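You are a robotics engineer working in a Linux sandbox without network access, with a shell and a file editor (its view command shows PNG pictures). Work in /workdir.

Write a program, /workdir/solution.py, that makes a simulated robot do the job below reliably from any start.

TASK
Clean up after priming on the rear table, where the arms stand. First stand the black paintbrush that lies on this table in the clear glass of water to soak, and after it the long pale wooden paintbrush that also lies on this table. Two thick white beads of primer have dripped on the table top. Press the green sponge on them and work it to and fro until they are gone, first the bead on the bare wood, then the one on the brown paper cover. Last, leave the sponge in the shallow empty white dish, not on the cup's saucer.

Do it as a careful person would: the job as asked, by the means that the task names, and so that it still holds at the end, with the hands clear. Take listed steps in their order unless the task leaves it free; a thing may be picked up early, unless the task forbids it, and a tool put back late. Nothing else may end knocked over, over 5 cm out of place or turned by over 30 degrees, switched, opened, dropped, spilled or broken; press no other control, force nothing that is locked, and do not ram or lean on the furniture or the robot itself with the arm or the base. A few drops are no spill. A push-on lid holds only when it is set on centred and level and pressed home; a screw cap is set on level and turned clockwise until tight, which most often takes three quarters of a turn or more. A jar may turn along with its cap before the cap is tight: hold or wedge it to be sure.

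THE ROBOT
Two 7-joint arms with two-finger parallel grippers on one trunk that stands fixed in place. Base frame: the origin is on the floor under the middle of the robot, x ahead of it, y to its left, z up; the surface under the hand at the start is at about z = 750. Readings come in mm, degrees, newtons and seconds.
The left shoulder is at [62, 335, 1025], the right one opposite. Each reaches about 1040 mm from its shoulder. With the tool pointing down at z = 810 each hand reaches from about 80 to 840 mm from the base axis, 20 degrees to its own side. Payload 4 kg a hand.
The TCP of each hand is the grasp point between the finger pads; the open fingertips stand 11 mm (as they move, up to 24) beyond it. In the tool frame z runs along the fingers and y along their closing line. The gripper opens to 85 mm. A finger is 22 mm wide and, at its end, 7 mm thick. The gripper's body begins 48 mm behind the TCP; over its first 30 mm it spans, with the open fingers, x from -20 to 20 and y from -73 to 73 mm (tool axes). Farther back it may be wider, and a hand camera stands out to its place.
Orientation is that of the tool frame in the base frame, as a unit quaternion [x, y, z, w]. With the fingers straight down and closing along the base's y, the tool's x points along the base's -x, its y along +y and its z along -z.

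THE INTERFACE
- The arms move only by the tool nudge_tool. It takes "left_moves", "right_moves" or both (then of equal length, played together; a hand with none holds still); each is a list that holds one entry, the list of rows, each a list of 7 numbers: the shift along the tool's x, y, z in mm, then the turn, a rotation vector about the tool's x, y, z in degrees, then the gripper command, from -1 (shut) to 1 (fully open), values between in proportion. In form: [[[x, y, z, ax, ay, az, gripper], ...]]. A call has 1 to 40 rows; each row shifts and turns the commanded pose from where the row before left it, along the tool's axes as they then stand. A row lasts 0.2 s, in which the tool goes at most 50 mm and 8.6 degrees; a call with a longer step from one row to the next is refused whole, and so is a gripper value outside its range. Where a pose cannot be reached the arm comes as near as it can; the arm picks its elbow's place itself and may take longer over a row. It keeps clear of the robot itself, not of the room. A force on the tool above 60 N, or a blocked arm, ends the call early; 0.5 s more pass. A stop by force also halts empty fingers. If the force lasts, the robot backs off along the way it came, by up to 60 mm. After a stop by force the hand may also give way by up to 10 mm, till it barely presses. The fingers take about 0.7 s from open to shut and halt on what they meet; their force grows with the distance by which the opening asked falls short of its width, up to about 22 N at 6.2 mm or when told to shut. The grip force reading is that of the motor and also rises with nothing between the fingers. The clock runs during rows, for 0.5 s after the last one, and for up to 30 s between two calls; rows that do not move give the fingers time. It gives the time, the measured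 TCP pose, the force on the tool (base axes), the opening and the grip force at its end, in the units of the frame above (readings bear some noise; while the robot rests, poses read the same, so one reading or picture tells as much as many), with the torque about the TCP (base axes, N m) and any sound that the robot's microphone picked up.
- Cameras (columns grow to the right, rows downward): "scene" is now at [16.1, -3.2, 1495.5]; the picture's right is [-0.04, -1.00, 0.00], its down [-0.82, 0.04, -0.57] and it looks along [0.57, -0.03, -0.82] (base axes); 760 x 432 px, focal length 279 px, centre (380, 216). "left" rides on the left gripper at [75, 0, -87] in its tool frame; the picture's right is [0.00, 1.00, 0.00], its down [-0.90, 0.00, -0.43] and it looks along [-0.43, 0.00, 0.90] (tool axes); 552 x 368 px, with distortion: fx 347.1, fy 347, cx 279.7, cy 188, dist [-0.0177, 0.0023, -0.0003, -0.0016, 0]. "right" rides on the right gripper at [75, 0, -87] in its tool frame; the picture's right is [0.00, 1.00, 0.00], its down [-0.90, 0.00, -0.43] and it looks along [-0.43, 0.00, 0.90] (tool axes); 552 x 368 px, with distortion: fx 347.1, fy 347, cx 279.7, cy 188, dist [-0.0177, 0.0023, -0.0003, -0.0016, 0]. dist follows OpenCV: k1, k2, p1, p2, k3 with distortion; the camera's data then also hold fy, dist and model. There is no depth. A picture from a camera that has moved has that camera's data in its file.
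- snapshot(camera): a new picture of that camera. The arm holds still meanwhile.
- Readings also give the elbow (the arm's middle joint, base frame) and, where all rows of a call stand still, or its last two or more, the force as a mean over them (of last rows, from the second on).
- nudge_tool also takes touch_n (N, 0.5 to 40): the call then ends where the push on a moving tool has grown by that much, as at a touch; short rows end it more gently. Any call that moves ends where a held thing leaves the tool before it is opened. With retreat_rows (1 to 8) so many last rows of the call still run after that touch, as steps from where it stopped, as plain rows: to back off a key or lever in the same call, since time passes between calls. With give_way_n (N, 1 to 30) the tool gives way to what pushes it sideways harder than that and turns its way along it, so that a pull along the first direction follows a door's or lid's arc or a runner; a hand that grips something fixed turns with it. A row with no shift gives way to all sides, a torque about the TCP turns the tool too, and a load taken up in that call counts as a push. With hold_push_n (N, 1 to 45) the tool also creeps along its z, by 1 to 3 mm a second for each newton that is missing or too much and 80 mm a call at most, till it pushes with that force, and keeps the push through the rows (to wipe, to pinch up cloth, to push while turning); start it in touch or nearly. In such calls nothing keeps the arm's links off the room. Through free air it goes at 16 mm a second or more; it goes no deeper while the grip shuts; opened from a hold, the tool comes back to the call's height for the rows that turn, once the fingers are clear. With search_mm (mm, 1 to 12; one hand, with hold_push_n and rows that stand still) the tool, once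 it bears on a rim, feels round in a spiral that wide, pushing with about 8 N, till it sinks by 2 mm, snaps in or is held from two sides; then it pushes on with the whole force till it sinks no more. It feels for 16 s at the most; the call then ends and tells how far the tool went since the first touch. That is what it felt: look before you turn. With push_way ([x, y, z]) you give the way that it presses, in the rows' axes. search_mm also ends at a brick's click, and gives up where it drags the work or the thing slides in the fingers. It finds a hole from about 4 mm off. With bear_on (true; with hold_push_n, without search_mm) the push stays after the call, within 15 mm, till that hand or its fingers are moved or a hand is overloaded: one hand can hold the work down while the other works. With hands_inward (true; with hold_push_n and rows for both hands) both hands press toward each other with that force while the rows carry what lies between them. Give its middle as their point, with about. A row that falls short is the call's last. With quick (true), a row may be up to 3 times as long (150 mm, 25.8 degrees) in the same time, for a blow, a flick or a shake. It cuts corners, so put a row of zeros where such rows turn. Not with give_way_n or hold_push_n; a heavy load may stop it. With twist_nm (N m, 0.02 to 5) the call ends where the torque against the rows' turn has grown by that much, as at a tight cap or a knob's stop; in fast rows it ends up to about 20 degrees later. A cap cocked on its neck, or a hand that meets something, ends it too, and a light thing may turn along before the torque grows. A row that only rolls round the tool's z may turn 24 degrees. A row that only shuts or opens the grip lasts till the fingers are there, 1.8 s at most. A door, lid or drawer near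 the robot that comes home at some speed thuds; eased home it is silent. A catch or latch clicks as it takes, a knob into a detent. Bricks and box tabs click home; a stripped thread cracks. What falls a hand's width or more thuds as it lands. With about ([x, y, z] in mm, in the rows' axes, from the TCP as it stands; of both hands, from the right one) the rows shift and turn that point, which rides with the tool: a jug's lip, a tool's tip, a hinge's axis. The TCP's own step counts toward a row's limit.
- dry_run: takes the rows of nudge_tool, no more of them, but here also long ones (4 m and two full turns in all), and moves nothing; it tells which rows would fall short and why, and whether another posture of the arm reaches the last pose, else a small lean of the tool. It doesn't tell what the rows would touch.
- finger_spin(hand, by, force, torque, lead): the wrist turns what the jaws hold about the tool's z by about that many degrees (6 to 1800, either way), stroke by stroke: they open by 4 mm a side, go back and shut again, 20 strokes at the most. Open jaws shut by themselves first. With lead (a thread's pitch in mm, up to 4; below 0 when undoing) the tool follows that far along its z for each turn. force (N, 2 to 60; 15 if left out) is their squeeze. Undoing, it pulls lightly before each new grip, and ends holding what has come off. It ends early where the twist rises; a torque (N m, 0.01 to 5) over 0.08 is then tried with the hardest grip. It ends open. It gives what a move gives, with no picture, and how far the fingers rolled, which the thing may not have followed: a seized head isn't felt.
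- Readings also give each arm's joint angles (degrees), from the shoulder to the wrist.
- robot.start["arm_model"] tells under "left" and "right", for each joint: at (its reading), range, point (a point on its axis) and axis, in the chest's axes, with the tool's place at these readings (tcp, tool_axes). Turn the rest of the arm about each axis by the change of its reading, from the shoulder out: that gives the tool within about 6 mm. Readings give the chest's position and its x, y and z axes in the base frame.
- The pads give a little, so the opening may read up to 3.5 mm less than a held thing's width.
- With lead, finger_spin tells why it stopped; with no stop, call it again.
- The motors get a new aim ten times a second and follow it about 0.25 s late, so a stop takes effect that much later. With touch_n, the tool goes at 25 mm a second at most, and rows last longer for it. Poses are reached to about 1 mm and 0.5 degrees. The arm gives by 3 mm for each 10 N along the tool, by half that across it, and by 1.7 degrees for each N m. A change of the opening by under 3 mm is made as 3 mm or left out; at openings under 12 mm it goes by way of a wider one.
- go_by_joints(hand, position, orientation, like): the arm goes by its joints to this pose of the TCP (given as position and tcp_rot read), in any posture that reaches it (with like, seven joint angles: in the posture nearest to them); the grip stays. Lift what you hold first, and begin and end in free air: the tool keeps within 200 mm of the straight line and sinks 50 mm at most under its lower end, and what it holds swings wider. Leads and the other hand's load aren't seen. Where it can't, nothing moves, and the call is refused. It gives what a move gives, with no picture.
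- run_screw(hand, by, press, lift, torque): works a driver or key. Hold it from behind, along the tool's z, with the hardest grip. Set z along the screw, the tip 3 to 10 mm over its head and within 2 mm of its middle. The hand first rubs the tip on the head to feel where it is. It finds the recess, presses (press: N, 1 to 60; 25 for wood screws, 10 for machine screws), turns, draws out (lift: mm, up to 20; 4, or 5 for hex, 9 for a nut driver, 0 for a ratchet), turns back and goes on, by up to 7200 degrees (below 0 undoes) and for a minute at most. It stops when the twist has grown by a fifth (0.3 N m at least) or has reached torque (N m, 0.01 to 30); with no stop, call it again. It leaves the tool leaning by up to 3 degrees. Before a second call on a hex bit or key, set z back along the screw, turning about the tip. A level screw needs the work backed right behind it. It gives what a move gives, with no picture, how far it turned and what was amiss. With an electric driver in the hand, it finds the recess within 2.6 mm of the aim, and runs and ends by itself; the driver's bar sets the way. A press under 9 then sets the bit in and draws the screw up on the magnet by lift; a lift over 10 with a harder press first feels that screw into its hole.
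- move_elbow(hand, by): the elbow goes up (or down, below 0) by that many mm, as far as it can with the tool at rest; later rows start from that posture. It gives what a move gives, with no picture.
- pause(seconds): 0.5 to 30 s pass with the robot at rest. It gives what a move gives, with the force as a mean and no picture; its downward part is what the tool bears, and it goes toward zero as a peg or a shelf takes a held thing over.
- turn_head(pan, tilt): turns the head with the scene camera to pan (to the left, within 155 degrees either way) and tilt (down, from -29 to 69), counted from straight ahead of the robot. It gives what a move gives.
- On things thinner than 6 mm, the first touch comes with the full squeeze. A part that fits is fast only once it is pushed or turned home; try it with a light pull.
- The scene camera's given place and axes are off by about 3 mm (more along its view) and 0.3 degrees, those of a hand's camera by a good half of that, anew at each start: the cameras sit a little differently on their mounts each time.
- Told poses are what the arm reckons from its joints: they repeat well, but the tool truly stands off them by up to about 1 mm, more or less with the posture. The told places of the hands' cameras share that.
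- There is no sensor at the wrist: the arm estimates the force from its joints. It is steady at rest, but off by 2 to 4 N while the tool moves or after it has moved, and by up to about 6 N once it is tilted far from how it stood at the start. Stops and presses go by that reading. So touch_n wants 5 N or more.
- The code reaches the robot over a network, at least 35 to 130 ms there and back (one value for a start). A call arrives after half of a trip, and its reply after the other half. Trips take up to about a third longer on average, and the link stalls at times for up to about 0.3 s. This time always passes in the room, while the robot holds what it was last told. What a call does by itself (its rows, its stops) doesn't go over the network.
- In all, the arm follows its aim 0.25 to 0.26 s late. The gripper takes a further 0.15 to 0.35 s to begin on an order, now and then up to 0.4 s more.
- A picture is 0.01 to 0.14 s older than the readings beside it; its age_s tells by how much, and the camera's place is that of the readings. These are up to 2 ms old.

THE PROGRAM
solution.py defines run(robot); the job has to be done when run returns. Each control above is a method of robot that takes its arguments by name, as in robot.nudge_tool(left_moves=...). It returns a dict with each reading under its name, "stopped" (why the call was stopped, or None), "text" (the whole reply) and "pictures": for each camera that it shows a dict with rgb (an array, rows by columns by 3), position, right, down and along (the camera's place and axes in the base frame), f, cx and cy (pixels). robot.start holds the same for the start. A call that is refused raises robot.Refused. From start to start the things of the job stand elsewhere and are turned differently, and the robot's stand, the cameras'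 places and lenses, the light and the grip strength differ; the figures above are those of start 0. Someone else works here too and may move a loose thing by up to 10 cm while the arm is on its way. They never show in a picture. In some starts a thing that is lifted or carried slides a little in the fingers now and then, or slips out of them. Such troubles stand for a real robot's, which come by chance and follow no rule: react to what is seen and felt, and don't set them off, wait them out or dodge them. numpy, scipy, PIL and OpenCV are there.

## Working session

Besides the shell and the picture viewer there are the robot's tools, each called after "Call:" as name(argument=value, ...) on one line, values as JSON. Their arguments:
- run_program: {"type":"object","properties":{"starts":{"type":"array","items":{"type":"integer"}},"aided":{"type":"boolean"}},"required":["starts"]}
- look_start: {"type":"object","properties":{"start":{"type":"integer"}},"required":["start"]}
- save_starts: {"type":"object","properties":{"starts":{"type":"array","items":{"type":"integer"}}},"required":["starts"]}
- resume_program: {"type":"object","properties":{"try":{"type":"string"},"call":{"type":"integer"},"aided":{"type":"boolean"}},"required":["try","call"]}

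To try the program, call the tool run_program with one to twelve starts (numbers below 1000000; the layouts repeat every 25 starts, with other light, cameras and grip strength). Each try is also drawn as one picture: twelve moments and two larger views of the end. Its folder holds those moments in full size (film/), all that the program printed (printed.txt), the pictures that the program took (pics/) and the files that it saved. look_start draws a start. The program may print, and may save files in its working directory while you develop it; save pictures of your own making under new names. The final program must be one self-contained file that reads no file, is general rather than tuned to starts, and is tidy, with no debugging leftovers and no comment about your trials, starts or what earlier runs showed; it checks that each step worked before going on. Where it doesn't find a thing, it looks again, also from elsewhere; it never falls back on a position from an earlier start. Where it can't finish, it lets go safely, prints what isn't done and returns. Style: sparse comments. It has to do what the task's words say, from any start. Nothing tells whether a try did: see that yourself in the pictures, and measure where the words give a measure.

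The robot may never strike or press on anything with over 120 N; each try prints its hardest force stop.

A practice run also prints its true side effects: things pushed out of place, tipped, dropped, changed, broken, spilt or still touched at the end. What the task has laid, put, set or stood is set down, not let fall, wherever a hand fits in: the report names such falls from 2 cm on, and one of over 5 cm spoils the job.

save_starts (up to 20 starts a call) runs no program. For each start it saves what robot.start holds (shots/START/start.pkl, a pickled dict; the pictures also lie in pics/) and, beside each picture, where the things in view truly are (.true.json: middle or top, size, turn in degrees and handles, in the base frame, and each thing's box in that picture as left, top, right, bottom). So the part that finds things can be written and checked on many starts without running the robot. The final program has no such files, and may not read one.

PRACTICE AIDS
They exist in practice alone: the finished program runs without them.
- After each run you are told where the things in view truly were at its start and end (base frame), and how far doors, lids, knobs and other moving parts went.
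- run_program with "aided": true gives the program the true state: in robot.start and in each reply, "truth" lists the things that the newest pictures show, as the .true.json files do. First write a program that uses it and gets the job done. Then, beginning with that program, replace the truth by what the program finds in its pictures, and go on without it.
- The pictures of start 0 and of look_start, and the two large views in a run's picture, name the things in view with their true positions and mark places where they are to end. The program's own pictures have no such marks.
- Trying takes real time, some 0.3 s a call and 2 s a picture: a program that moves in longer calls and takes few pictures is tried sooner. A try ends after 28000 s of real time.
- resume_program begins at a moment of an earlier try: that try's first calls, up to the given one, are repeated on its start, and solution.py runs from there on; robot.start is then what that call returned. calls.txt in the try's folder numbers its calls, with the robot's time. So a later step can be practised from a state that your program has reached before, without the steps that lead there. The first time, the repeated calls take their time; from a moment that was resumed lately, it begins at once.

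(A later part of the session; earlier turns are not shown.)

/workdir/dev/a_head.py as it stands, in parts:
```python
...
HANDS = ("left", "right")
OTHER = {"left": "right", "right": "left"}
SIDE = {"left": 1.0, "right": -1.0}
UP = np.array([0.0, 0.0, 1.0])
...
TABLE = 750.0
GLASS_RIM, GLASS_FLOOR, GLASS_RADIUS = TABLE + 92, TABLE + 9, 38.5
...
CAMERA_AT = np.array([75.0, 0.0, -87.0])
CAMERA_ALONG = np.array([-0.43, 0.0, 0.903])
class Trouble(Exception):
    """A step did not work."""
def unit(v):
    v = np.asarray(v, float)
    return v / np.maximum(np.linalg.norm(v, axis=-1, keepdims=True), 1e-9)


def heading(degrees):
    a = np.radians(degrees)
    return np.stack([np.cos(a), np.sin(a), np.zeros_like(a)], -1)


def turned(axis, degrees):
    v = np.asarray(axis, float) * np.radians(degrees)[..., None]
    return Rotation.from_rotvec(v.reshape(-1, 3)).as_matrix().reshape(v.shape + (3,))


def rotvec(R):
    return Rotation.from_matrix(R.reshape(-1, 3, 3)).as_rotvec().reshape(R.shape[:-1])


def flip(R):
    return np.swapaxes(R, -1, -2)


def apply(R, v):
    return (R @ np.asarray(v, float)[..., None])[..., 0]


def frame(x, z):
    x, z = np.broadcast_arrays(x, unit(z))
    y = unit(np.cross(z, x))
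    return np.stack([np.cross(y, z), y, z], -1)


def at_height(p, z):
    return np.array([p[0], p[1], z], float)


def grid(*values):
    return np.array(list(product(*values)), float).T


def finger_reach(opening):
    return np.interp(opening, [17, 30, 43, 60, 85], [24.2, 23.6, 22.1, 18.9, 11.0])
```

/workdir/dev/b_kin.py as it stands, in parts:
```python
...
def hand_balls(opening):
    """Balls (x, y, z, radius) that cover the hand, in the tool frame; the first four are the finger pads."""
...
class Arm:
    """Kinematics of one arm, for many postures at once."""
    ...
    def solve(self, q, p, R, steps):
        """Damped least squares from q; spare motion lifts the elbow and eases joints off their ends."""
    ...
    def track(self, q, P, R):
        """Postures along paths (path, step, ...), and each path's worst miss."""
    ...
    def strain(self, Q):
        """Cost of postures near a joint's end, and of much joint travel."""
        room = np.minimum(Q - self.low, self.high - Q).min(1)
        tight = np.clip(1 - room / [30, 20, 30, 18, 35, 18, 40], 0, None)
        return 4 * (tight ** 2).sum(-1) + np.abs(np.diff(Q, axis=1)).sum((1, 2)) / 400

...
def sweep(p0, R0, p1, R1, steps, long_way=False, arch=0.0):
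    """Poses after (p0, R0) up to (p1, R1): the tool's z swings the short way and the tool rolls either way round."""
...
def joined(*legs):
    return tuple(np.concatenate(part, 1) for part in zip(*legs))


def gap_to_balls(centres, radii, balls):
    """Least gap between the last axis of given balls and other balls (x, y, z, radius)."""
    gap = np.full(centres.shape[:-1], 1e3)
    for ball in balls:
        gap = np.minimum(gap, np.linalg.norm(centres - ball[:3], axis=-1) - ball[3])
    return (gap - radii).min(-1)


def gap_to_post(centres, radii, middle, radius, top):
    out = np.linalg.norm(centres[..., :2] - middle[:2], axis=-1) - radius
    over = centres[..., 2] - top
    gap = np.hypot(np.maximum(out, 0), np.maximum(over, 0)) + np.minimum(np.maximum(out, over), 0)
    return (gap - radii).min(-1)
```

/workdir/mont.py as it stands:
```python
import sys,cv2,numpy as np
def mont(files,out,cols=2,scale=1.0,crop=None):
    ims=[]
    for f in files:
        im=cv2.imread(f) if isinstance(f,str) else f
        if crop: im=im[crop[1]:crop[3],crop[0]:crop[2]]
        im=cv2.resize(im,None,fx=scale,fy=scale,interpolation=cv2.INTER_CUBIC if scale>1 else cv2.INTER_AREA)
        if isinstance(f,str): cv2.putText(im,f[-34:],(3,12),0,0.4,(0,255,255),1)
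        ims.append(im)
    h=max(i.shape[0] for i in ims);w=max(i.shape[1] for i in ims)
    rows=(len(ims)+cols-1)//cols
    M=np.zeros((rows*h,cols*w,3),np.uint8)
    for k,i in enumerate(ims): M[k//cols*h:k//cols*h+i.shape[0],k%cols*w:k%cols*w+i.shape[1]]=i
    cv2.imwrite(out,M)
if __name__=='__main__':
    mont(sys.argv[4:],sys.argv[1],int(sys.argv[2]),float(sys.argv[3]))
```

```bash
cd /workdir/dev; cat > d_body.py <<'E'

# ---------------------------------------------------------------- moving

class Body:
    """The robot's arms, and what they have to keep clear of."""

    def __init__(self, robot):
        self.robot = robot
        self.now = robot.start
        self.arms = {hand: Arm(robot.start, hand) for hand in HANDS}
        self.opening = {hand: 85.0 for hand in HANDS}
        self.load = {hand: None for hand in HANDS}
        self.posts = {"mast": (np.zeros(2), 60.0, 1600.0)}
        self.rods = {}

    def pose(self, hand):
        return np.array(self.now[hand + "_position"]), Rotation.from_quat(self.now[hand + "_tcp_rot"]).as_matrix()

    def joints(self, hand):
        return np.array(self.now[hand + "_joint angles"])

    def width(self, hand):
        return self.now[hand + "_opening"]

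    def balls(self, hand):
        centres, radii = self.arms[hand].balls(self.joints(hand), self.width(hand))
        return np.vstack([np.column_stack([centres, radii]), [*(self.arms[hand].shoulder - 90 * UP), 60]])

    def gap(self, centres, radii, skip=()):
        gaps = [gap_to_post(centres, radii, *post) for name, post in self.posts.items() if name not in skip]
        gaps += [gap_to_balls(centres, radii, balls) for name, balls in self.rods.items() if name not in skip]
        return np.min(gaps, 0)

    def rate(self, hand, P, R, q=None, opening=None, load=None, low=None, near=None):
        """Cost of each path and its postures. In the steps marked low the fingers and the load may come down to the
        table, in those marked near the load may enter the glass. A load is balls in the tool frame, for each path."""
        arm = self.arms[hand]
        Q, miss = arm.track(self.joints(hand) if q is None else q, P, R)
        cost = np.where(miss < 1.5, arm.strain(Q), np.inf)
        live = np.flatnonzero(miss < 1.5)
        if not len(live):
            return cost, Q
        steps = np.arange(P.shape[1])
        low, near = np.isin(steps, steps[low or slice(0)]), np.isin(steps, steps[near or slice(0)])
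        centres, radii = arm.balls(Q[live], self.width(hand) if opening is None else opening)
        height = centres[..., 2] - radii - TABLE
        other = self.balls(OTHER[hand])
        if self.load[OTHER[hand]] is not None:
            other = np.vstack([other, self.carried(OTHER[hand])[::3]])
        checks = [(self.gap(centres, radii), 4, 45),
                  (gap_to_balls(centres, radii, other[::2]), 35, 90),
                  (height[..., 6:].min(-1), 32, 66),
                  (np.where(low, 1e3, height.min(-1)), 64, 85)]
        load = self.load[hand] if load is None else load
        if load is not None:
            load = np.broadcast_to(load, (len(P),) + load.shape[-2:])[live, None]
            centres, radii = P[live, :, None] + load[..., :3] @ flip(R[live]), load[..., 3]
            checks += [(np.where(near | low, 1e3, self.gap(centres, radii)), 8, 25),
                       (gap_to_balls(centres, radii, other[::2]), 35, 70),
                       (np.where(near | low, 1e3, (centres[..., 2] - radii).min(-1) - TABLE), 64, 85)]
        for gap, least, ample in checks:
            # A path may begin closer than is allowed, if it gets no worse.
            least = np.where(steps < len(steps) // 4, np.minimum(least, gap[:, :1] - 2), least)
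            cost[live] += np.where((gap < least).any(1), np.inf, 3 * np.clip(1 - gap.min(1) / ample, 0, 1) ** 2)
        return cost, Q

    def carried(self, hand):
        p, R = self.pose(hand)
        return np.column_stack([p + self.load[hand][:, :3] @ R.T, self.load[hand][:, 3]])

    def rows(self, hand, P, R):
        p, rot = self.pose(hand)
        P, R = np.vstack([p, P]), np.concatenate([rot[None], R])
        shifts = apply(flip(R[:-1]), np.diff(P, axis=0))
        turns = np.degrees(rotvec(flip(R[:-1]) @ R[1:]))
        return np.column_stack([shifts, turns, np.full(len(shifts), self.opening[hand] / 42.5 - 1)]).tolist()

    def reachable(self, hand, P, R):
        keep = np.unique(np.linspace(0, len(P) - 1, min(len(P), 40)).round().astype(int))
        try:
            reply = self.robot.dry_run(**{hand + "_moves": [self.rows(hand, P[keep], R[keep])]})
        except self.robot.Refused:
            return False
        return "short" not in reply["text"]

    def best(self, hand, cost, P, R, tries=12):
        """Index of the cheapest path that the robot agrees it can follow, or None."""
        for i in np.argsort(cost)[:tries]:
            if np.isfinite(cost[i]) and self.reachable(hand, P[i], R[i]):
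                return i
        return None

    def send(self, hand, rows, **options):
        """Plays rows; tells whether they were stopped."""
        for part in np.array_split(np.array(rows, float), -(-len(rows) // 40)):
            self.now = self.robot.nudge_tool(**{hand + "_moves": [part.tolist()]}, **options)
            if self.now["stopped"]:
                return True
        return False

    def follow(self, hand, P, R, pace=1.0, **options):
        """Goes through the poses, easing in and out; tells whether it was stopped."""
        p, rot = self.pose(hand)
        P, R = np.vstack([p, P]), np.concatenate([rot[None], R])
        turns = rotvec(flip(R[:-1]) @ R[1:])
        effort = np.maximum(np.linalg.norm(np.diff(P, axis=0), axis=1) / 44, np.linalg.norm(turns, axis=1) / 0.13)
        clock = np.concatenate([[0], np.cumsum(effort / pace + 1e-6)])
        n = int(clock[-1]) + 3
        speed = np.minimum(np.minimum(np.arange(1, n + 1), np.arange(n, 0, -1)), 2)
        t = np.cumsum(speed) / speed.sum() * clock[-1]
        k = np.clip(np.searchsorted(clock, t) - 1, 0, len(effort) - 1)
        share = ((t - clock[k]) / np.diff(clock)[k])[:, None]
        P, R = P[k] + share * (P[k + 1] - P[k]), R[k] @ Rotation.from_rotvec(share * turns[k]).as_matrix()
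        return self.send(hand, self.rows(hand, P, R), **options)

    def go(self, hand, P, R, pace=1.0):
        """Follows a path through free air to its end."""
        if self.follow(hand, P, R, pace):
            raise Trouble(f"the {hand} arm was stopped: {self.now['stopped']}")
        p, rot = self.pose(hand)
        if np.linalg.norm(p - P[-1]) > 12 or np.linalg.norm(rotvec(rot.T @ R[-1])) > 0.08:
            raise Trouble(f"the {hand} arm fell short of its goal")

    def move(self, hand, p, R=None, pace=1.0):
        self.go(hand, p[None], (self.pose(hand)[1] if R is None else R)[None], pace)

    def feel(self, hand, way, force=5.0, step=1.0):
        """Creeps along way until a touch; tells whether there was one."""
        n = max(1, round(np.linalg.norm(way) / step))
        p, R = self.pose(hand)
        P = p + np.arange(1, n + 1)[:, None] * way / n
        return self.send(hand, self.rows(hand, P, np.tile(R, (n, 1, 1))), touch_n=force)

    def fingers(self, hand, opening, rows=3):
        self.opening[hand] = opening
        self.send(hand, [[0, 0, 0, 0, 0, 0, opening / 42.5 - 1]] * rows)

    def paths_to(self, hand, p, R, steps=16, arches=(0, 90)):
        """Ways from the present pose to each goal, and the goal that each one leads to."""
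        goal, long_way, arch = grid(range(len(p)), (0, 1), arches)
        goal = goal.astype(int)
        return goal, sweep(*self.pose(hand), p[goal], R[goal], steps, long_way > 0, arch), arch / 300

    def travel(self, hand, p, R, price=0.0, pace=1.0, arches=(0, 90)):
        """Goes to the best of the goal poses and gives its index, or None if none can be reached."""
        goal, (P, RR), extra = self.paths_to(hand, p, R, arches=arches)
        cost = self.rate(hand, P, RR)[0] + extra + np.broadcast_to(price, len(p))[goal]
        i = self.best(hand, cost, P, RR)
        if i is None:
            return None
        self.go(hand, P[i], RR[i], pace)
        return goal[i]

    def park(self, hand):
        """Takes the hand out to its own side, high and clear of the head camera's view."""
        spot = np.array([270, 660 * SIDE[hand], 1160])
        p, R = self.pose(hand)
        if np.linalg.norm(p - spot) < 10:
            return
        R = frame(heading(SIDE[hand] * np.arange(-30, 151, 30)), -UP)
        price = np.abs(np.arange(-90, 91, 30)) / 90
        if self.travel(hand, np.tile(spot, (len(R), 1)), R, price, arches=(0, 90, 200)) is None:
            self.unwind(hand, spot, R[3])

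    def unwind(self, hand, p, R):
        """Rises, then goes by the joints to a pose, in an ordinary posture."""
        here, rot = self.pose(hand)
        inward = unit(at_height(self.arms[hand].shoulder - here, 0))
        if here[2] < 1080:
            rise = 1080 - here[2]
            self.follow(hand, (here + rise * (UP + 0.3 * inward))[None], rot[None])
        try:
            self.now = self.robot.go_by_joints(hand=hand, position=p.tolist(), like=[-60, 20, -10, 80, 5, 80, 0],
                                               orientation=Rotation.from_matrix(R).as_quat().tolist())
        except self.robot.Refused as refusal:
            raise Trouble(f"the {hand} arm found no way back: {refusal}") from None

    def aim(self, hand, target, distance, slants=(0, 12, 25, 38), price=None):
        """Brings the hand's camera to look at the target from about that far; tells whether it could."""
        slant, azimuth, roll, far = grid(slants, range(0, 360, 30), range(0, 360, 30), (1, 1.25))
        keep = (slant > 0) | (azimuth == 0)
        slant, azimuth, roll, far = slant[keep], azimuth[keep], roll[keep], far[keep]
        back = heading(azimuth) * np.sin(np.radians(slant))[:, None] + UP * np.cos(np.radians(slant))[:, None]
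        sight = turned([0, 1, 0], np.array(7.0)) @ CAMERA_ALONG
        R = frame(heading(roll), -back) @ frame([1, 0, 0], sight).T
        eye = target + back * distance * far[:, None]
        p = eye - apply(R, CAMERA_AT)
        line = target + (eye - target)[:, None] * np.linspace(0.25, 1, 10)[:, None]
        hidden = np.clip(1 - gap_to_balls(line, 0, self.balls(OTHER[hand])) / 50, 0, 2)
        cost = (slant / 35) ** 2 + 2 * (far - 1) + 3 * hidden + (0 if price is None else price(eye))
        cost += 0.4 * np.linalg.norm(rotvec(self.pose(hand)[1].T @ R), axis=1) + 2 * (1 + R[:, 2, 2])
        cost[self.arms[hand].stretch(p, R) > 715] = np.inf
        order = np.argsort(cost)[:np.isfinite(cost).sum()]
        for few in (order[:30], order[30:200]):
            if len(few) and self.travel(hand, p[few], R[few], cost[few]) is not None:
                return True
        return False

E
cat > e_plan.py <<'E'

# ---------------------------------------------------------------- planning for the brushes

LIFT = 95.0


def brush_balls(brush, tip, axis):
    """Balls along a brush, from the tip of its bristles toward its handle."""
    along = np.linspace(7, brush.length - 4, 20)
    centres = tip[..., None, :] + along[:, None] * axis[..., None, :]
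    radii = np.interp(along, *brush.outline) + 0.5
    return np.concatenate([centres, np.broadcast_to(radii[:, None], centres.shape[:-1] + (1,))], -1)


def brush_grasps(brush, tip, axis):
    """Tool poses that pinch a lying brush with the fingertips at the table, and a price for each."""
    share, pitch, roll, way = grid((0.58, 0.66, 0.74), (-24, -12, 0, 12, 24), (-20, -15, -10, -5, 0, 5, 10, 15, 20),
                                   (1, -1))
    R = turned(axis, roll) @ turned(np.cross(UP, axis), pitch) @ frame(way[:, None] * axis, -UP)
    half = np.interp(share * brush.length, *brush.outline)
    spot = at_height(tip, TABLE) + (share * brush.length)[:, None] * axis + half[:, None] * UP
    corner = 11 * np.abs(R[:, 2, 0]) + (half + 7) * np.abs(R[:, 2, 1])
    back = finger_reach(0) + (half - corner) / R[:, 2, 2]
    price = (pitch / 14) ** 2 + (roll / 6) ** 2 + np.abs(roll) / 10 + (share - 0.58) * 5
    return spot - back[:, None] * R[..., 2], R, price


def brush_stands(body, brush, glass):
    """Ways to lean a brush in the glass: where its tip starts and ends, its axis, and a price for each."""
    azimuth, aside = grid(range(0, 360, 15), (0, -10, 10, -16, 16) if body.rods else (0,))
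    out, across = heading(azimuth), heading(azimuth + 90)
    foot, lip = np.sqrt(21 ** 2 - aside ** 2), np.sqrt(28 ** 2 - aside ** 2)
    end = at_height(glass, GLASS_FLOOR + 4) - foot[:, None] * out + aside[:, None] * across
    depth = GLASS_RIM - end[0, 2]
    axis = unit((foot + lip)[:, None] * out + depth * UP)
    begin = end + (foot[:, None] * out + depth * UP) * (depth + 32) / depth
    price = np.abs(aside) / 16
    for balls in body.rods.values():
        tips = begin[:, None] + np.linspace(0, 1, 9)[:, None] * (end - begin)[:, None]
        own = brush_balls(brush, tips, axis[:, None])
        price += np.clip(1 - gap_to_balls(own[..., :3], own[..., 3], balls).min(1) / 5, 0, None) * 1.5
    return begin, end, axis, price


def stand_paths(body, hand, brush, glass, shun, q, p, R, tip, axis, count):
    """Paths from the pose (p, R) into the glass for a brush held at tip and axis (tool frame), and their costs.
    Each has 18 steps to over the glass, 3 down into it and 2 to draw the hand back."""
    begin, end, lean, price = brush_stands(body, brush, glass)
    for spot in shun:
        price = price + 4 * np.clip(1 - np.linalg.norm((end + 200 * lean - spot)[:, :2], axis=1) / 230, 0, 1)
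    stand, spin = grid(range(len(end)), range(-105, 106, 15))
    stand = stand.astype(int)
    goal = turned(lean[stand], spin) @ frame(-UP, lean[stand]) @ frame(UP, axis).T
    over, down = begin[stand] - apply(goal, tip), end[stand] - apply(goal, tip)
    arm = body.arms[hand]
    hand_at = hand_balls(45)
    room = body.gap(down[:, None] + hand_at[:, :3] @ flip(goal), hand_at[:, 3])
    price = price[stand] + 1.2 * (spin / 90) ** 2
    rough = (price + 3 * np.clip(1 - room / 45, 0, 1) ** 2 + 0.4 * np.linalg.norm(rotvec(R.T @ goal), axis=1))
    stretch = np.array([arm.stretch(over, goal), arm.stretch(down, goal)])
    rough += np.clip(stretch.max(0) - 690, 0, None) / 30 + np.clip(380 - stretch.min(0), 0, None) / 60
    rough[(stretch.max(0) > 731) | (room < 5) | (goal[:, 2, 2] > 0.1)] = np.inf
    order = np.argsort(rough)[:min(count, np.isfinite(rough).sum())]
    if not len(order):
        return np.array([np.inf]), None, None
    i, long_way, arch = grid(order, (0, 1), (25, 110))
    i = i.astype(int)
    P, RR = joined(sweep(p, R, over[i], goal[i], 18, long_way > 0, arch),
                   sweep(over[i], goal[i], down[i], goal[i], 3),
                   sweep(down[i], goal[i], down[i] - 65 * goal[i, :, 2], goal[i], 2))
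    cost, _ = body.rate(hand, P, RR, q, 35, brush_balls(brush, tip, axis), near=slice(18, None))
    return cost + price[i] + arch / 300, P, RR

E
cat > /tmp/t2.py <<'E'
import pickle,time,json,sys
exec(''.join(open('/workdir/dev/'+f).read() for f in ('a_head.py','b_kin.py','d_body.py','e_plan.py')))
Brush=namedtuple('Brush','name length outline')
B={'flat paintbrush':Brush('black',217,([0,25,55,100,217],[8,8,5,5.5,3.2])),'bristle paintbrush':Brush('pale',272,([0,30,60,110,272],[9,8,5.5,6.5,3.8]))}
class Rb: pass
for n in range(15):
    s=pickle.load(open(f'/workdir/shots/{n}/start.pkl','rb'))
    T={t['name']:t for c in ('scene','left','right') for t in json.load(open(f'/workdir/shots/{n}/pics/000_{c}.true.json'))['things']}
    rb=Rb(); rb.start=s; b=Body(rb)
    for h in HANDS:
        p=np.array([270,660*SIDE[h],1160.]);R=frame(heading(SIDE[h]*60.),-UP)
        q,m=b.arms[h].solve(np.array([[-60,20,-10,80,5,80,0.]]),p,R,30)
        s[h+'_position']=p;s[h+'_tcp_rot']=Rotation.from_matrix(R).as_quat();s[h+'_joint angles']=q[0]
        if n==0: print(q,m)
    glass=np.array(T['brush water glass']['centre']); b.posts['glass']=(glass,40,GLASS_RIM)
    for name,br in B.items():
        t0=time.time()
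        d=-heading(T[name]['yaw']*1.0); tip=np.array(T[name]['centre'])-d*br.length/2
        p,R,price=brush_grasps(br,tip,d)
        res=[]
        for h in HANDS:
            pre=p-LIFT*R[...,2]
            ok=np.flatnonzero(np.maximum(b.arms[h].stretch(p,R),b.arms[h].stretch(pre,R))<731)
            ok=ok[np.argsort(price[ok])][:24]
            if not len(ok): continue
            g,(P,RR),ex=b.paths_to(h,pre[ok],R[ok]); g=ok[g]
            P,RR=joined((P,RR),sweep(pre[g],R[g],p[g],R[g],3),sweep(p[g],R[g],pre[g],R[g],2))
            c,Q=b.rate(h,P,RR,opening=32,low=slice(15,None)); c=c+price[g]+ex
            seen=set()
            for i in np.argsort(c):
                if not np.isfinite(c[i]) or len(seen)>=8: break
                if g[i] in seen: continue
                seen.add(g[i]); k=g[i]
                c2,P2,R2=stand_paths(b,h,br,glass,[],Q[i,-1],pre[k],R[k],R[k].T@(tip-p[k]),R[k].T@d,25)
                j=np.argmin(c2)
                res.append((c[i]+c2[j],h,c[i],c2[j],price[k],R[k],None if P2 is None else (P2[j,20],R2[j,20]),R[k].T@(tip-p[k]),R[k].T@d))
        res.sort(key=lambda r:r[0])
        if not res or not np.isfinite(res[0][0]): print(n,name,'NONE',len(res)); continue
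        r=res[0]; pp,RR=r[6]
        print(n,br.name,r[1],np.round(r[2:5],1),'grasp z',np.round(r[5][:,2],2),'axis_t',np.round(r[8],2),'place z',np.round(RR[:,2],2),'lean',np.round(RR@r[8],2),round(time.time()-t0,1))
        b.rods[name]=brush_balls(br,pp+RR@r[7],RR@r[8])
E
python3 /tmp/t2.py
```

```text
[[-64.10187956  11.06537492  -8.37392922  73.31088893   1.61120374
   95.73193588  -3.93476965]] [3.48266965e-14]
[[-64.16705933  11.04276003  -8.3492905   73.33764974   1.59950233
   95.73524096  -3.89519448]] [3.26329828e-13]
0 black right [1.6 0.9 0.4] grasp z [ 0.  0. -1.] axis_t [1. 0. 0.] place z [ 0.85  0.   -0.53] lean [ 0.53 -0.    0.85] 1.6
0 pale right [0.6 3.5 0. ] grasp z [ 0.  0. -1.] axis_t [-1. -0.  0.] place z [-0.44  0.85 -0.3 ] lean [-0.41  0.11  0.91] 1.3
1 black left [1.3 0.8 0.4] grasp z [ 0.  0. -1.] axis_t [-1. -0.  0.] place z [-0.22 -0.82 -0.53] lean [-0.14 -0.51  0.85] 0.7
1 pale right [0.7 5.2 0. ] grasp z [ 0.  0. -1.] axis_t [ 1. -0.  0.] place z [ 0.93  0.2  -0.3 ] lean [0.21 0.36 0.91] 1.2
2 black left [1.3 1.  0.4] grasp z [ 0.  0. -1.] axis_t [-1. -0.  0.] place z [-0.22 -0.82 -0.53] lean [-0.14 -0.51  0.85] 0.6
2 pale right [1.2 3.9 0.4] grasp z [ 0.  0. -1.] axis_t [ 1. -0.  0.] place z [-0.04  0.93 -0.36] lean [0.21 0.36 0.91] 2.1
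3 black right [1.6 1.1 0.4] grasp z [ 0.  0. -1.] axis_t [1. 0. 0.] place z [ 0.22  0.82 -0.53] lean [0.14 0.51 0.85] 1.4
3 pale right [0.7 4.9 0. ] grasp z [ 0.  0. -1.] axis_t [-1. -0.  0.] place z [-0.69  0.72 -0.11] lean [-0.36 -0.21  0.91] 1.2
4 black left [9.1 0.7 8.2] grasp z [ 0.26  0.03 -0.97] axis_t [ 1. -0.  0.] place z [ 0.22  0.82 -0.53] lean [0.14 0.51 0.85] 0.7
4 pale right [0.8 4.6 0. ] grasp z [ 0.  0. -1.] axis_t [1. 0. 0.] place z [ 0.95 -0.21 -0.21] lean [ 0.11 -0.41  0.91] 1.2
5 black left [1.5 0.8 0.8] grasp z [ 0.  0. -1.] axis_t [-1. -0.  0.] place z [-0.22 -0.82 -0.53] lean [-0.14 -0.51  0.85] 0.6
5 pale right [1.1 4.2 0.4] grasp z [ 0.  0. -1.] axis_t [-1. -0.  0.] place z [-0.04  0.93 -0.36] lean [0.21 0.36 0.91] 2.4
6 black left [1.9 1.  0.4] grasp z [ 0.  0. -1.] axis_t [-1. -0.  0.] place z [-0.22  0.82 -0.53] lean [-0.14  0.51  0.85] 1.5
6 pale left [1.6 3.7 0. ] grasp z [ 0.  0. -1.] axis_t [-1. -0.  0.] place z [-0.5  -0.79 -0.36] lean [-0.   -0.42  0.91] 2.4
7 black left [1.1 0.9 0.4] grasp z [ 0.  0. -1.] axis_t [-1.  0.  0.] place z [-0.26  0.82 -0.51] lean [0.   0.53 0.85] 0.7
7 pale right [1.2 5.5 0.4] grasp z [ 0.  0. -1.] axis_t [ 1. -0.  0.] place z [ 0.26  0.88 -0.41] lean [0.   0.42 0.91] 2.1
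8 black left [14.7  0.8 13.5] grasp z [ 0.34 -0.05 -0.94] axis_t [-1. -0.  0.] place z [-0.22  0.82 -0.53] lean [-0.14  0.51  0.85] 0.7
8 pale right [0.8 5.3 0. ] grasp z [ 0.  0. -1.] axis_t [1. 0. 0.] place z [ 0.69  0.72 -0.11] lean [ 0.36 -0.21  0.91] 1.3
9 black right [1.2 1.1 0.4] grasp z [ 0.  0. -1.] axis_t [-1.  0.  0.] place z [ 0.07  0.89 -0.46] lean [-0.26  0.46  0.85] 1.6
9 pale right [0.6 3.7 0. ] grasp z [ 0.  0. -1.] axis_t [-1. -0.  0.] place z [ 0.91 -0.2  -0.36] lean [ 0.3  -0.3   0.91] 1.4
10 black left [1.5 0.6 0.4] grasp z [ 0.  0. -1.] axis_t [1. 0. 0.] place z [ 0.22  0.82 -0.53] lean [0.14 0.51 0.85] 1.1
10 pale left [1.4 4.1 0. ] grasp z [ 0.  0. -1.] axis_t [1. 0. 0.] place z [ 0.5  -0.79 -0.36] lean [-0.   -0.42  0.91] 2.6
11 black left [1.3 1.  0.4] grasp z [ 0.  0. -1.] axis_t [-1.  0.  0.] place z [-0.63 -0.58 -0.51] lean [-0.26 -0.46  0.85] 0.8
11 pale right [0.8 3.4 0. ] grasp z [ 0.  0. -1.] axis_t [1. 0. 0.] place z [-0.28  0.89 -0.36] lean [0.11 0.41 0.91] 2.3
12 black left [1.3 0.9 0.4] grasp z [ 0.  0. -1.] axis_t [-1.  0.  0.] place z [ 0.46 -0.73 -0.51] lean [ 0.14 -0.51  0.85] 1.5
12 pale right [0.9 4.  0. ] grasp z [ 0.  0. -1.] axis_t [ 1. -0.  0.] place z [ 0.5   0.79 -0.36] lean [-0.    0.42  0.91] 2.6
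13 black left [2.  0.6 1.1] grasp z [ 0.16 -0.13 -0.98] axis_t [-0.98  0.   -0.21] place z [ 0.    0.72 -0.69] lean [0.   0.53 0.85] 0.7
13 pale right [0.7 4.5 0. ] grasp z [ 0.  0. -1.] axis_t [-1. -0.  0.] place z [ 0.98  0.04 -0.21] lean [ 0.21 -0.36  0.91] 1.3
14 black left [1.2 1.1 0.4] grasp z [ 0.  0. -1.] axis_t [ 1. -0.  0.] place z [-0.42 -0.74 -0.53] lean [-0.26 -0.46  0.85] 1.2
14 pale right [0.7 3.5 0. ] grasp z [ 0.  0. -1.] axis_t [1. 0. 0.] place z [-0.28  0.89 -0.36] lean [0.11 0.41 0.91] 2.2
```

```bash
cd /workdir/dev; cat > x_log.py <<'E'

import pickle as _pk, json as _js
class Logged:
    """Development wrapper: keeps every picture with the robot's state and the truth."""
    def __init__(self, robot):
        self._r = robot; self.Refused = robot.Refused; self.n = 0; self.tag = 'start'
        self.start = dict(robot.start); self.state = robot.start; self.truth = {}
        self._keep(robot.start)
    def _keep(self, r):
        for t in r.get('truth', []): self.truth[t['name']] = t
        if 'left_position' in r: self.state = r
        for cam, pic in r.get('pictures', {}).items():
            st = {k: v for k, v in self.state.items() if k not in ('pictures', 'truth')}
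            st['arm_model'] = self.start.get('arm_model')
            d = dict(pic); d.pop('rgb')
            _pk.dump({'cam': cam, 'pic': d, 'state': st, 'truth': r.get('truth'), 'tag': self.tag, 'n': self.n}, open(f'm{self.n:03d}_{cam}.pkl', 'wb'))
    def __getattr__(self, name):
        def call(**kw):
            self.n += 1
            r = getattr(self._r, name)(**kw)
            self._keep(r)
            if name == 'dry_run':
                if 'short' in r['text']: print(f'  #{self.n} dry:', r['text'][:200])
            elif r.get('stopped'): print(f'  #{self.n} stopped:', r['stopped'][:110])
            if 'sound' in r['text'] or 'heard' in r['text']: print(f'  #{self.n}', [l for l in r['text'].split('\n') if 'sound' in l or 'heard' in l])
            return r
        return call
E
cat > x_aided.py <<'E'

Brush=namedtuple('Brush','name length outline')
B={'flat paintbrush':Brush('black',217,([0,25,55,100,217],[8,8,5,5.5,3.2])),'bristle paintbrush':Brush('pale',272,([0,30,60,110,272],[9,8,5.5,6.5,3.8]))}
np.set_printoptions(precision=2,suppress=True,linewidth=200)
def run(robot):
    robot=Logged(robot); b=Body(robot); T=robot.truth
    def snap(c,tag):
        robot.tag=tag; return robot.snapshot(camera=c)
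    for h in HANDS: b.park(h)
    robot.turn_head(pan=-8,tilt=56); snap('scene','survey')
    b.posts['far']=(np.array([1000,-330.]),230,980)
    for h,spots in (('left',[(400,250),(740,220)]),('right',[(400,-380),(690,-280)])):
        for s in spots:
            print('aim',h,s,b.aim(h,at_height(s,TABLE),480),b.pose(h)[0],b.joints(h)); snap(h,'survey')
        b.park(h)
    del b.posts['far']
    if 'kitchen roll' in T: b.posts['roll']=(np.array(T['kitchen roll']['centre']),56,978)
    glass=np.array(T['brush water glass']['centre']); b.posts['glass']=(glass,40,GLASS_RIM)
    for name,br in B.items():
        c=np.array(T[name]['centre'])
        h='left' if c[1]>-60 else 'right'
        print('aim',b.aim(h,c,320)); snap(h,'close '+br.name)
        d=-heading(T[name]['yaw']*1.0); tip=np.array(T[name]['centre'])-d*br.length/2
        glass=np.array(T['brush water glass']['centre'])
        p,R,price=brush_grasps(br,tip,d)
        pre=p-LIFT*R[...,2]
        ok=np.flatnonzero(np.maximum(b.arms[h].stretch(p,R),b.arms[h].stretch(pre,R))<731)
        ok=ok[np.argsort(price[ok])][:24]
        g,(P,RR),ex=b.paths_to(h,pre[ok],R[ok]); g=ok[g]
        P,RR=joined((P,RR),sweep(pre[g],R[g],p[g],R[g],3),sweep(p[g],R[g],pre[g],R[g],2))
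        c,Q=b.rate(h,P,RR,opening=32,low=slice(15,None)); c=c+price[g]+ex
        tot=np.full(len(c),np.inf)
        for i in np.argsort(c)[:10]:
            if np.isfinite(c[i]):
                k=g[i]; tot[i]=c[i]+stand_paths(b,h,br,glass,[],Q[i,-1],pre[k],R[k],R[k].T@(tip-p[k]),R[k].T@d,25)[0].min()
        i=b.best(h,tot,P,RR); k=g[i]
        print(name,'grasp',tot[i],p[k],R[k][:,2],'plan q',Q[i,15])
        b.opening[h]=32
        b.go(h,P[i,:16],RR[i,:16]); print('at pre',b.joints(h)); snap(h,'pre '+br.name); print(T[name])
        b.move(h,p[k]-8*R[k][:,2],R[k],0.6)
        b.fingers(h,19)
        t=b.feel(h,12*R[k][:,2]); print('touch',t,b.pose(h)[0]-p[k],b.now[h+'_ft_force'])
        b.fingers(h,0); print('grip',b.width(h),b.now[h+'_grip_force'],b.now[h+'_ft_force'],b.pose(h)[0]-p[k])
        snap(h,'grip '+br.name); print(T[name])
        p0,R0=b.pose(h); tip_t,ax_t=R0.T@(at_height(tip,TABLE+5)-p0),R0.T@d
        b.load[h]=brush_balls(br,tip_t,ax_t)
        def held(tag):
            p1,R1=b.pose(h); a=R1@ax_t
            print(tag,'expect',p1+R1@tip_t+a*br.length/2,'yaw',np.degrees(np.arctan2(-a[1],-a[0])).round(1),'tilt',np.degrees(np.arcsin(a[2])).round(1),'true',[T[name][k] for k in ('centre','yaw','tilt','foot_top_z')],b.width(h),b.now[h+'_ft_force'])
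        b.move(h,pre[k],R[k],0.5); snap(h,'lift '+br.name); held('lift')
        c,P,RR=stand_paths(b,h,br,glass,[],None,*b.pose(h),tip_t,ax_t,120)
        i=b.best(h,c,P,RR); print('stand',c[i],RR[i,20][:,2],'lean',RR[i,20]@ax_t)
        b.go(h,P[i,:18],RR[i,:18],0.7); print(b.joints(h)); snap(h,'own over '+br.name); held('over')
        o=OTHER[h]
        print('aim',b.aim(o,at_height(glass,880),380,slants=(25,38,50,62))); snap(o,'over '+br.name); snap('scene','over '+br.name); held('over'); print(T['brush water glass'])
        print('feel',b.feel(h,P[i,20]-b.pose(h)[0],5,4)); snap(o,'in '+br.name); held('in')
        b.load[h]=None
        b.fingers(h,45); snap(o,'open '+br.name); held('open')
        b.move(h,P[i,-1],None,0.4); snap(o,'free '+br.name); held('free')
        t=T[name]; tl=np.radians(t['tilt']); a=-heading(t['yaw']*1.0)*np.cos(tl)+UP*np.sin(tl)
        b.rods[name]=brush_balls(br,np.array(t['centre'])-a*br.length/2,a)
        b.opening[h]=85
        b.park(h); snap(o,'stand '+br.name); snap('scene','stand '+br.name); held('stand'); print(T['brush water glass'])
        b.park(o)
        print('aim',b.aim('left',at_height(glass,850),380)); snap('left','top '+br.name); b.park('left')
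E
cat a_head.py b_kin.py d_body.py e_plan.py x_log.py x_aided.py > ../solution.py
```

```text
(no output)
```

Call:
run_program(starts=[0], aided=true)

```text
start 0: the program ran to its end; ended at 153 s after 96 calls; force stops 0; side effects: none; picture: runs/003_start0/film.png
truly, at the start (base frame, mm): flat paintbrush middle [673.0, 10.0, 755.0], turned 95.0 degrees; brush water glass middle [541.0, 286.0, 796.0], turned -149.0 degrees; bristle paintbrush middle [598.0, -395.0, 756.0], turned 9.0 degrees; sponge middle [496.0, -214.0, 766.0]; drip dish middle [302.0, -251.0, 758.0], turned -109.0 degrees; glass pebble middle [319.0, -61.0, 753.0], turned 90.0 degrees; plastic wrapping film middle [458.0, 80.0, 754.0], its own corners [[620.0, 26.0, 758.0], [542.0, 230.0, 754.0], [304.0, 124.0, 762.0], [375.0, -29.0, 782.0]], 90% lying open
truly, at the end (base frame, mm): flat paintbrush middle [538.0, 251.0, 850.0], turned 91.0 degrees; brush water glass middle [541.0, 286.0, 796.0], turned -149.0 degrees; bristle paintbrush middle [550.0, 336.0, 875.0], turned -93.0 degrees; sponge middle [496.0, -214.0, 766.0]; drip dish middle [302.0, -251.0, 758.0], turned -109.0 degrees
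truly, parts that move: easel prop leg turns from 0 (shut) to 43 (open) degrees: 42.7 at the start, 42.7 to 42.7 on the way, 42.7 at the end
38] yaw 90.1 tilt 58.6 true [[539.0, 251.0, 849.0], 90.0, 53, [759.0, 939.0]] 45.5 [-1.3, 0.0, 0.7]
stand expect [ 289.24  690.54 1142.35] yaw 59.5 tilt -0.4 true [[539.0, 251.0, 849.0], 90.0, 53, [759.0, 939.0]] 85.1 [1.4, 2.1, -2.5]
{'name': 'brush water glass', 'centre': [541.0, 286.0, 796.0], 'size': [80.0, 78.0, 92.0], 'yaw': -149.0, 'tilt': 0, 'foot_top_z': [750.0, 842.0]}
aim True
aim True
bristle paintbrush grasp 4.119852813835227 [ 576.51 -398.4   774.2 ] [ 0.  0. -1.] plan q [-33.5   47.62 -47.45  84.66  37.17  64.24 -12.07]
at pre [-38.5  53.2 -60.3  84.6  47.7  69.8 -19.4]
{'name': 'bristle paintbrush', 'centre': [598.0, -395.0, 756.0], 'size': [272.0, 18.0, 13.0], 'yaw': 9.0, 'tilt': 1, 'foot_top_z': [748.0, 764.0]}
  #68 stopped: stopped in row 12 (right hand): the force on the tool changed by as much as was asked; the commanded pose now 
touch True [ 0.19 -0.3   0.  ] [-1.1, 1.0, 1.1]
grip 12.9 21.8 [-0.9, 0.8, 0.4] [-0.01  0.    0.4 ]
{'name': 'bristle paintbrush', 'centre': [598.0, -395.0, 756.0], 'size': [272.0, 18.0, 13.0], 'yaw': 9.0, 'tilt': 1, 'foot_top_z': [748.0, 764.0]}
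lift expect [ 598.97 -395.41  847.99] yaw 9.0 tilt 0.3 true [[599.0, -396.0, 849.0], 9.0, 0, [842.0, 856.0]] 12.9 [-1.8, -0.2, -0.7]
stand 3.6972362220074912 [-0.26  0.88 -0.41] lean [0.   0.42 0.91]
[  25.3   74.8  -59.2   25.8   -6.2   62.5 -111.5]
over expect [554.79 348.45 999.27] yaw -89.7 tilt 65.1 true [[555.0, 348.0, 1000.0], -89.0, 66, [873.0, 1126.0]] 12.9 [-1.5, -0.9, -0.7]
aim True
over expect [554.69 348.25 998.87] yaw -89.7 tilt 65.1 true [[555.0, 348.0, 1000.0], -89.0, 66, [873.0, 1126.0]] 12.9 [-0.8, -1.3, -0.8]
{'name': 'brush water glass', 'centre': [541.0, 286.0, 796.0], 'size': [80.0, 78.0, 92.0], 'yaw': -149.0, 'tilt': 0, 'foot_top_z': [750.0, 842.0]}
feel False
in expect [555.05 329.89 885.79] yaw -89.7 tilt 65.2 true [[556.0, 329.0, 886.0], -89.0, 66, [760.0, 1013.0]] 12.9 [-2.2, -1.2, -1.1]
open expect [555.49 329.75 885.27] yaw -89.7 tilt 65.1 true [[550.0, 336.0, 875.0], -93.0, 56, [759.0, 990.0]] 45.2 [-2.4, -2.1, -1.0]
free expect [574.39 272.77 913.37] yaw -89.6 tilt 65.2 true [[550.0, 336.0, 875.0], -93.0, 56, [759.0, 990.0]] 45.2 [-1.4, -2.7, -0.8]
stand expect [ 279.87 -678.99 1139.79] yaw -59.9 tilt 0.3 true [[550.0, 336.0, 875.0], -93.0, 56, [759.0, 990.0]] 85.1 [-1.6, 0.4, 0.1]
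{'name': 'brush water glass', 'centre': [541.0, 286.0, 796.0], 'size': [80.0, 78.0, 92.0], 'yaw': -149.0, 'tilt': 0, 'foot_top_z': [750.0, 842.0]}
aim True
```

```bash
cd /workdir/runs/003_start0; head -32 printed.txt | cut -c1-230; ls pics/*.png | tr '\n' ' '; ls *.pkl | tr '\n' ' '; cat > /workdir/tags.py <<'E'
import sys,glob,pickle,os
from mont import mont
import cv2
d=sys.argv[1]; pat=sys.argv[2].split(','); cols=int(sys.argv[3]); sc=float(sys.argv[4])
ims=[]
for f in sorted(glob.glob(d+'/m*.pkl')):
    m=pickle.load(open(f,'rb'))
    if any(p in m['tag']+' '+m['cam'] for p in pat):
        im=cv2.imread(f"{d}/pics/{m['n']:03d}_{m['cam']}.png")
        if im.shape[1]>552: im=im[30:398,100:652]
        im=im.copy(); cv2.putText(im,f"{m['n']} {m['tag']} {m['cam']}",(3,16),0,0.6,(0,255,255),2); ims.append(im)
mont(ims,'/workdir/view/a.png',cols,sc)
E
cd /workdir; python3 tags.py runs/003_start0 "grip black,over black,in black,free black,stand black,grip pale,over pale,in pale,stand pale,top pale" 4 0.85
```

```text
aim left (400, 250) True [ 417.2  279.6 1124.9] [ 10.    4.9  -3.4  87.3   6.4  86.  -73.8]
aim left (740, 220) True [ 679.   250.1 1120.4] [ 11.3  34.6  -0.5  47.    9.1  84.7 -72.6]
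aim right (400, -380) True [ 376.6 -419.8 1121.7] [-69.8  -6.7 -47.5  97.3  -4.6  77.  -37.4]
aim right (690, -280) True [ 629.4 -311.8 1119.8] [-19.9  32.6 -51.1  61.5  35.7  84.5 -84.7]
aim True
flat paintbrush grasp 2.052359742427441 [676.03 -24.59 774.2 ] [ 0.  0. -1.] plan q [  28.58   71.01  -10.23   16.51    9.68   92.72 -126.45]
at pre [  29.3   70.2   -3.8   17.9    3.5   91.9 -125.3]
{'name': 'flat paintbrush', 'centre': [673.0, 10.0, 755.0], 'size': [217.0, 16.0, 11.0], 'yaw': 95.0, 'tilt': 1, 'foot_top_z': [748.0, 762.0]}
touch False [ 0.07 -0.71  0.3 ] [-0.3, 3.3, 3.7]
grip 10.9 17.8 [-1.1, 2.6, 3.7] [-0.03 -1.11  0.3 ]
{'name': 'flat paintbrush', 'centre': [673.0, 10.0, 755.0], 'size': [217.0, 16.0, 11.0], 'yaw': 95.0, 'tilt': 1, 'foot_top_z': [748.0, 762.0]}
lift expect [672.91  11.71 846.36] yaw 94.5 tilt -0.6 true [[673.0, 12.0, 846.0], 95.0, 1, [838.0, 854.0]] 10.9 [1.0, 0.8, -2.7]
stand 1.1136107567552986 [-0.26 -0.82 -0.51] lean [-0.   -0.53  0.85]
[-31.7  52.1 -36.2  71.3 -27.4  86.8 -73. ]
over expect [540.58 220.06 964.99] yaw 89.9 tilt 58.3 true [[541.0, 221.0, 965.0], 90.0, 59, [869.0, 1060.0]] 10.9 [0.0, 0.2, -0.3]
aim True
over expect [540.73 219.53 964.68] yaw 90.1 tilt 58.6 true [[541.0, 220.0, 965.0], 90.0, 59, [869.0, 1060.0]] 10.9 [2.4, 1.4, 2.0]
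{'name': 'brush water glass', 'centre': [541.0, 286.0, 796.0], 'size': [80.0, 78.0, 92.0], 'yaw': -149.0, 'tilt': 0, 'foot_top_z': [750.0, 842.0]}
  #43 stopped: stopped in row 28 (left hand): the force on the tool changed by as much as was asked; the commanded pose now l
feel True
in expect [539.73 249.03 855.58] yaw 90.1 tilt 58.6 true [[540.0, 249.0, 855.0], 90.0, 59, [760.0, 951.0]] 10.9 [-2.5, 0.3, 1.8]
open expect [539.73 249.03 855.58] yaw 90.1 tilt 58.6 true [[539.0, 251.0, 849.0], 90.0, 53, [759.0, 939.0]] 45.5 [-2.5, 0.7, 1.3]
free expect [557.73 303.03 888.38] yaw 90.1 tilt 58.6 true [[539.0, 251.0, 849.0], 90.0, 53, [759.0, 939.0]] 45.5 [-1.3, 0.0, 0.7]
stand expect [ 289.24  690.54 1142.35] yaw 59.5 tilt -0.4 true [[539.0, 251.0, 849.0], 90.0, 53, [759.0, 939.0]] 85.1 [1.4, 2.1, -2.5]
{'name': 'brush water glass', 'centre': [541.0, 286.0, 796.0], 'size': [80.0, 78.0, 92.0], 'yaw': -149.0, 'tilt': 0, 'foot_top_z': [750.0, 842.0]}
aim True
aim True
bristle paintbrush grasp 4.119852813835227 [ 576.51 -398.4   774.2 ] [ 0.  0. -1.] plan q [-33.5   47.62 -47.45  84.66  37.17  64.24 -12.07]
at pre [-38.5  53.2 -60.3  84.6  47.7  69.8 -19.4]
{'name': 'bristle paintbrush', 'centre': [598.0, -395.0, 756.0], 'size': [272.0, 18.0, 13.0], 'yaw': 9.0, 'tilt': 1, 'foot_top_z': [748.0, 764.0]}
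  #68 stopped: stopped in row 12 (right hand): the force on the tool changed by as much as was asked; the commanded pose now 
touch True [ 0.19 -0.3   0.  ] [-1.1, 1.0, 1.1]
pics/000_left.png pics/000_right.png pics/000_scene.png pics/008_scene.png pics/011_left.png pics/015_left.png pics/021_right.png pics/024_right.png pics/030_left.png pics/034_left.png pics/041_left.png pics/043_left.png pics/047_left.png pics/051_right.png pics/052_scene.png pics/055_right.png pics/057_right.png pics/059_right.png pics/063_right.png pics/064_scene.png pics/070_left.png pics/076_right.png pics/080_right.png pics/086_right.png pics/089_right.png pics/093_right.png pics/096_left.png pics/097_scene.png pics/099_left.png pics/102_left.png pics/104_left.png pics/108_left.png pics/109_scene.png pics/114_left.png m000_left.pkl m000_right.pkl m000_scene.pkl m006_scene.pkl m009_left.pkl m012_left.pkl m017_right.pkl m020_right.pkl m025_left.pkl m028_left.pkl m033_left.pkl m035_left.pkl m038_left.pkl m041_right.pkl m042_scene.pkl m044_right.pkl m046_right.pkl m048_right.pkl m051_right.pkl m052_scene.pkl m057_left.pkl m062_right.pkl m065_right.pkl m070_right.pkl m072_right.pkl m075_right.pkl m078_left.pkl m079_scene.pkl m081_left.pkl m083_left.pkl m085_left.pkl m088_left.pkl m089_scene.pkl m094_left.pkl [ WARN:0@0.019] global loadsave.cpp:275 findDecoder imread_('runs/003_start0/pics/033_left.png'): can't open/read file: check file path/integrity
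Traceback (most recent call last):
  File "/workdir/tags.py", line 10, in <module>
    if im.shape[1]>552: im=im[30:398,100:652]
       ^^^^^^^^
AttributeError: 'NoneType' object has no attribute 'shape'
```

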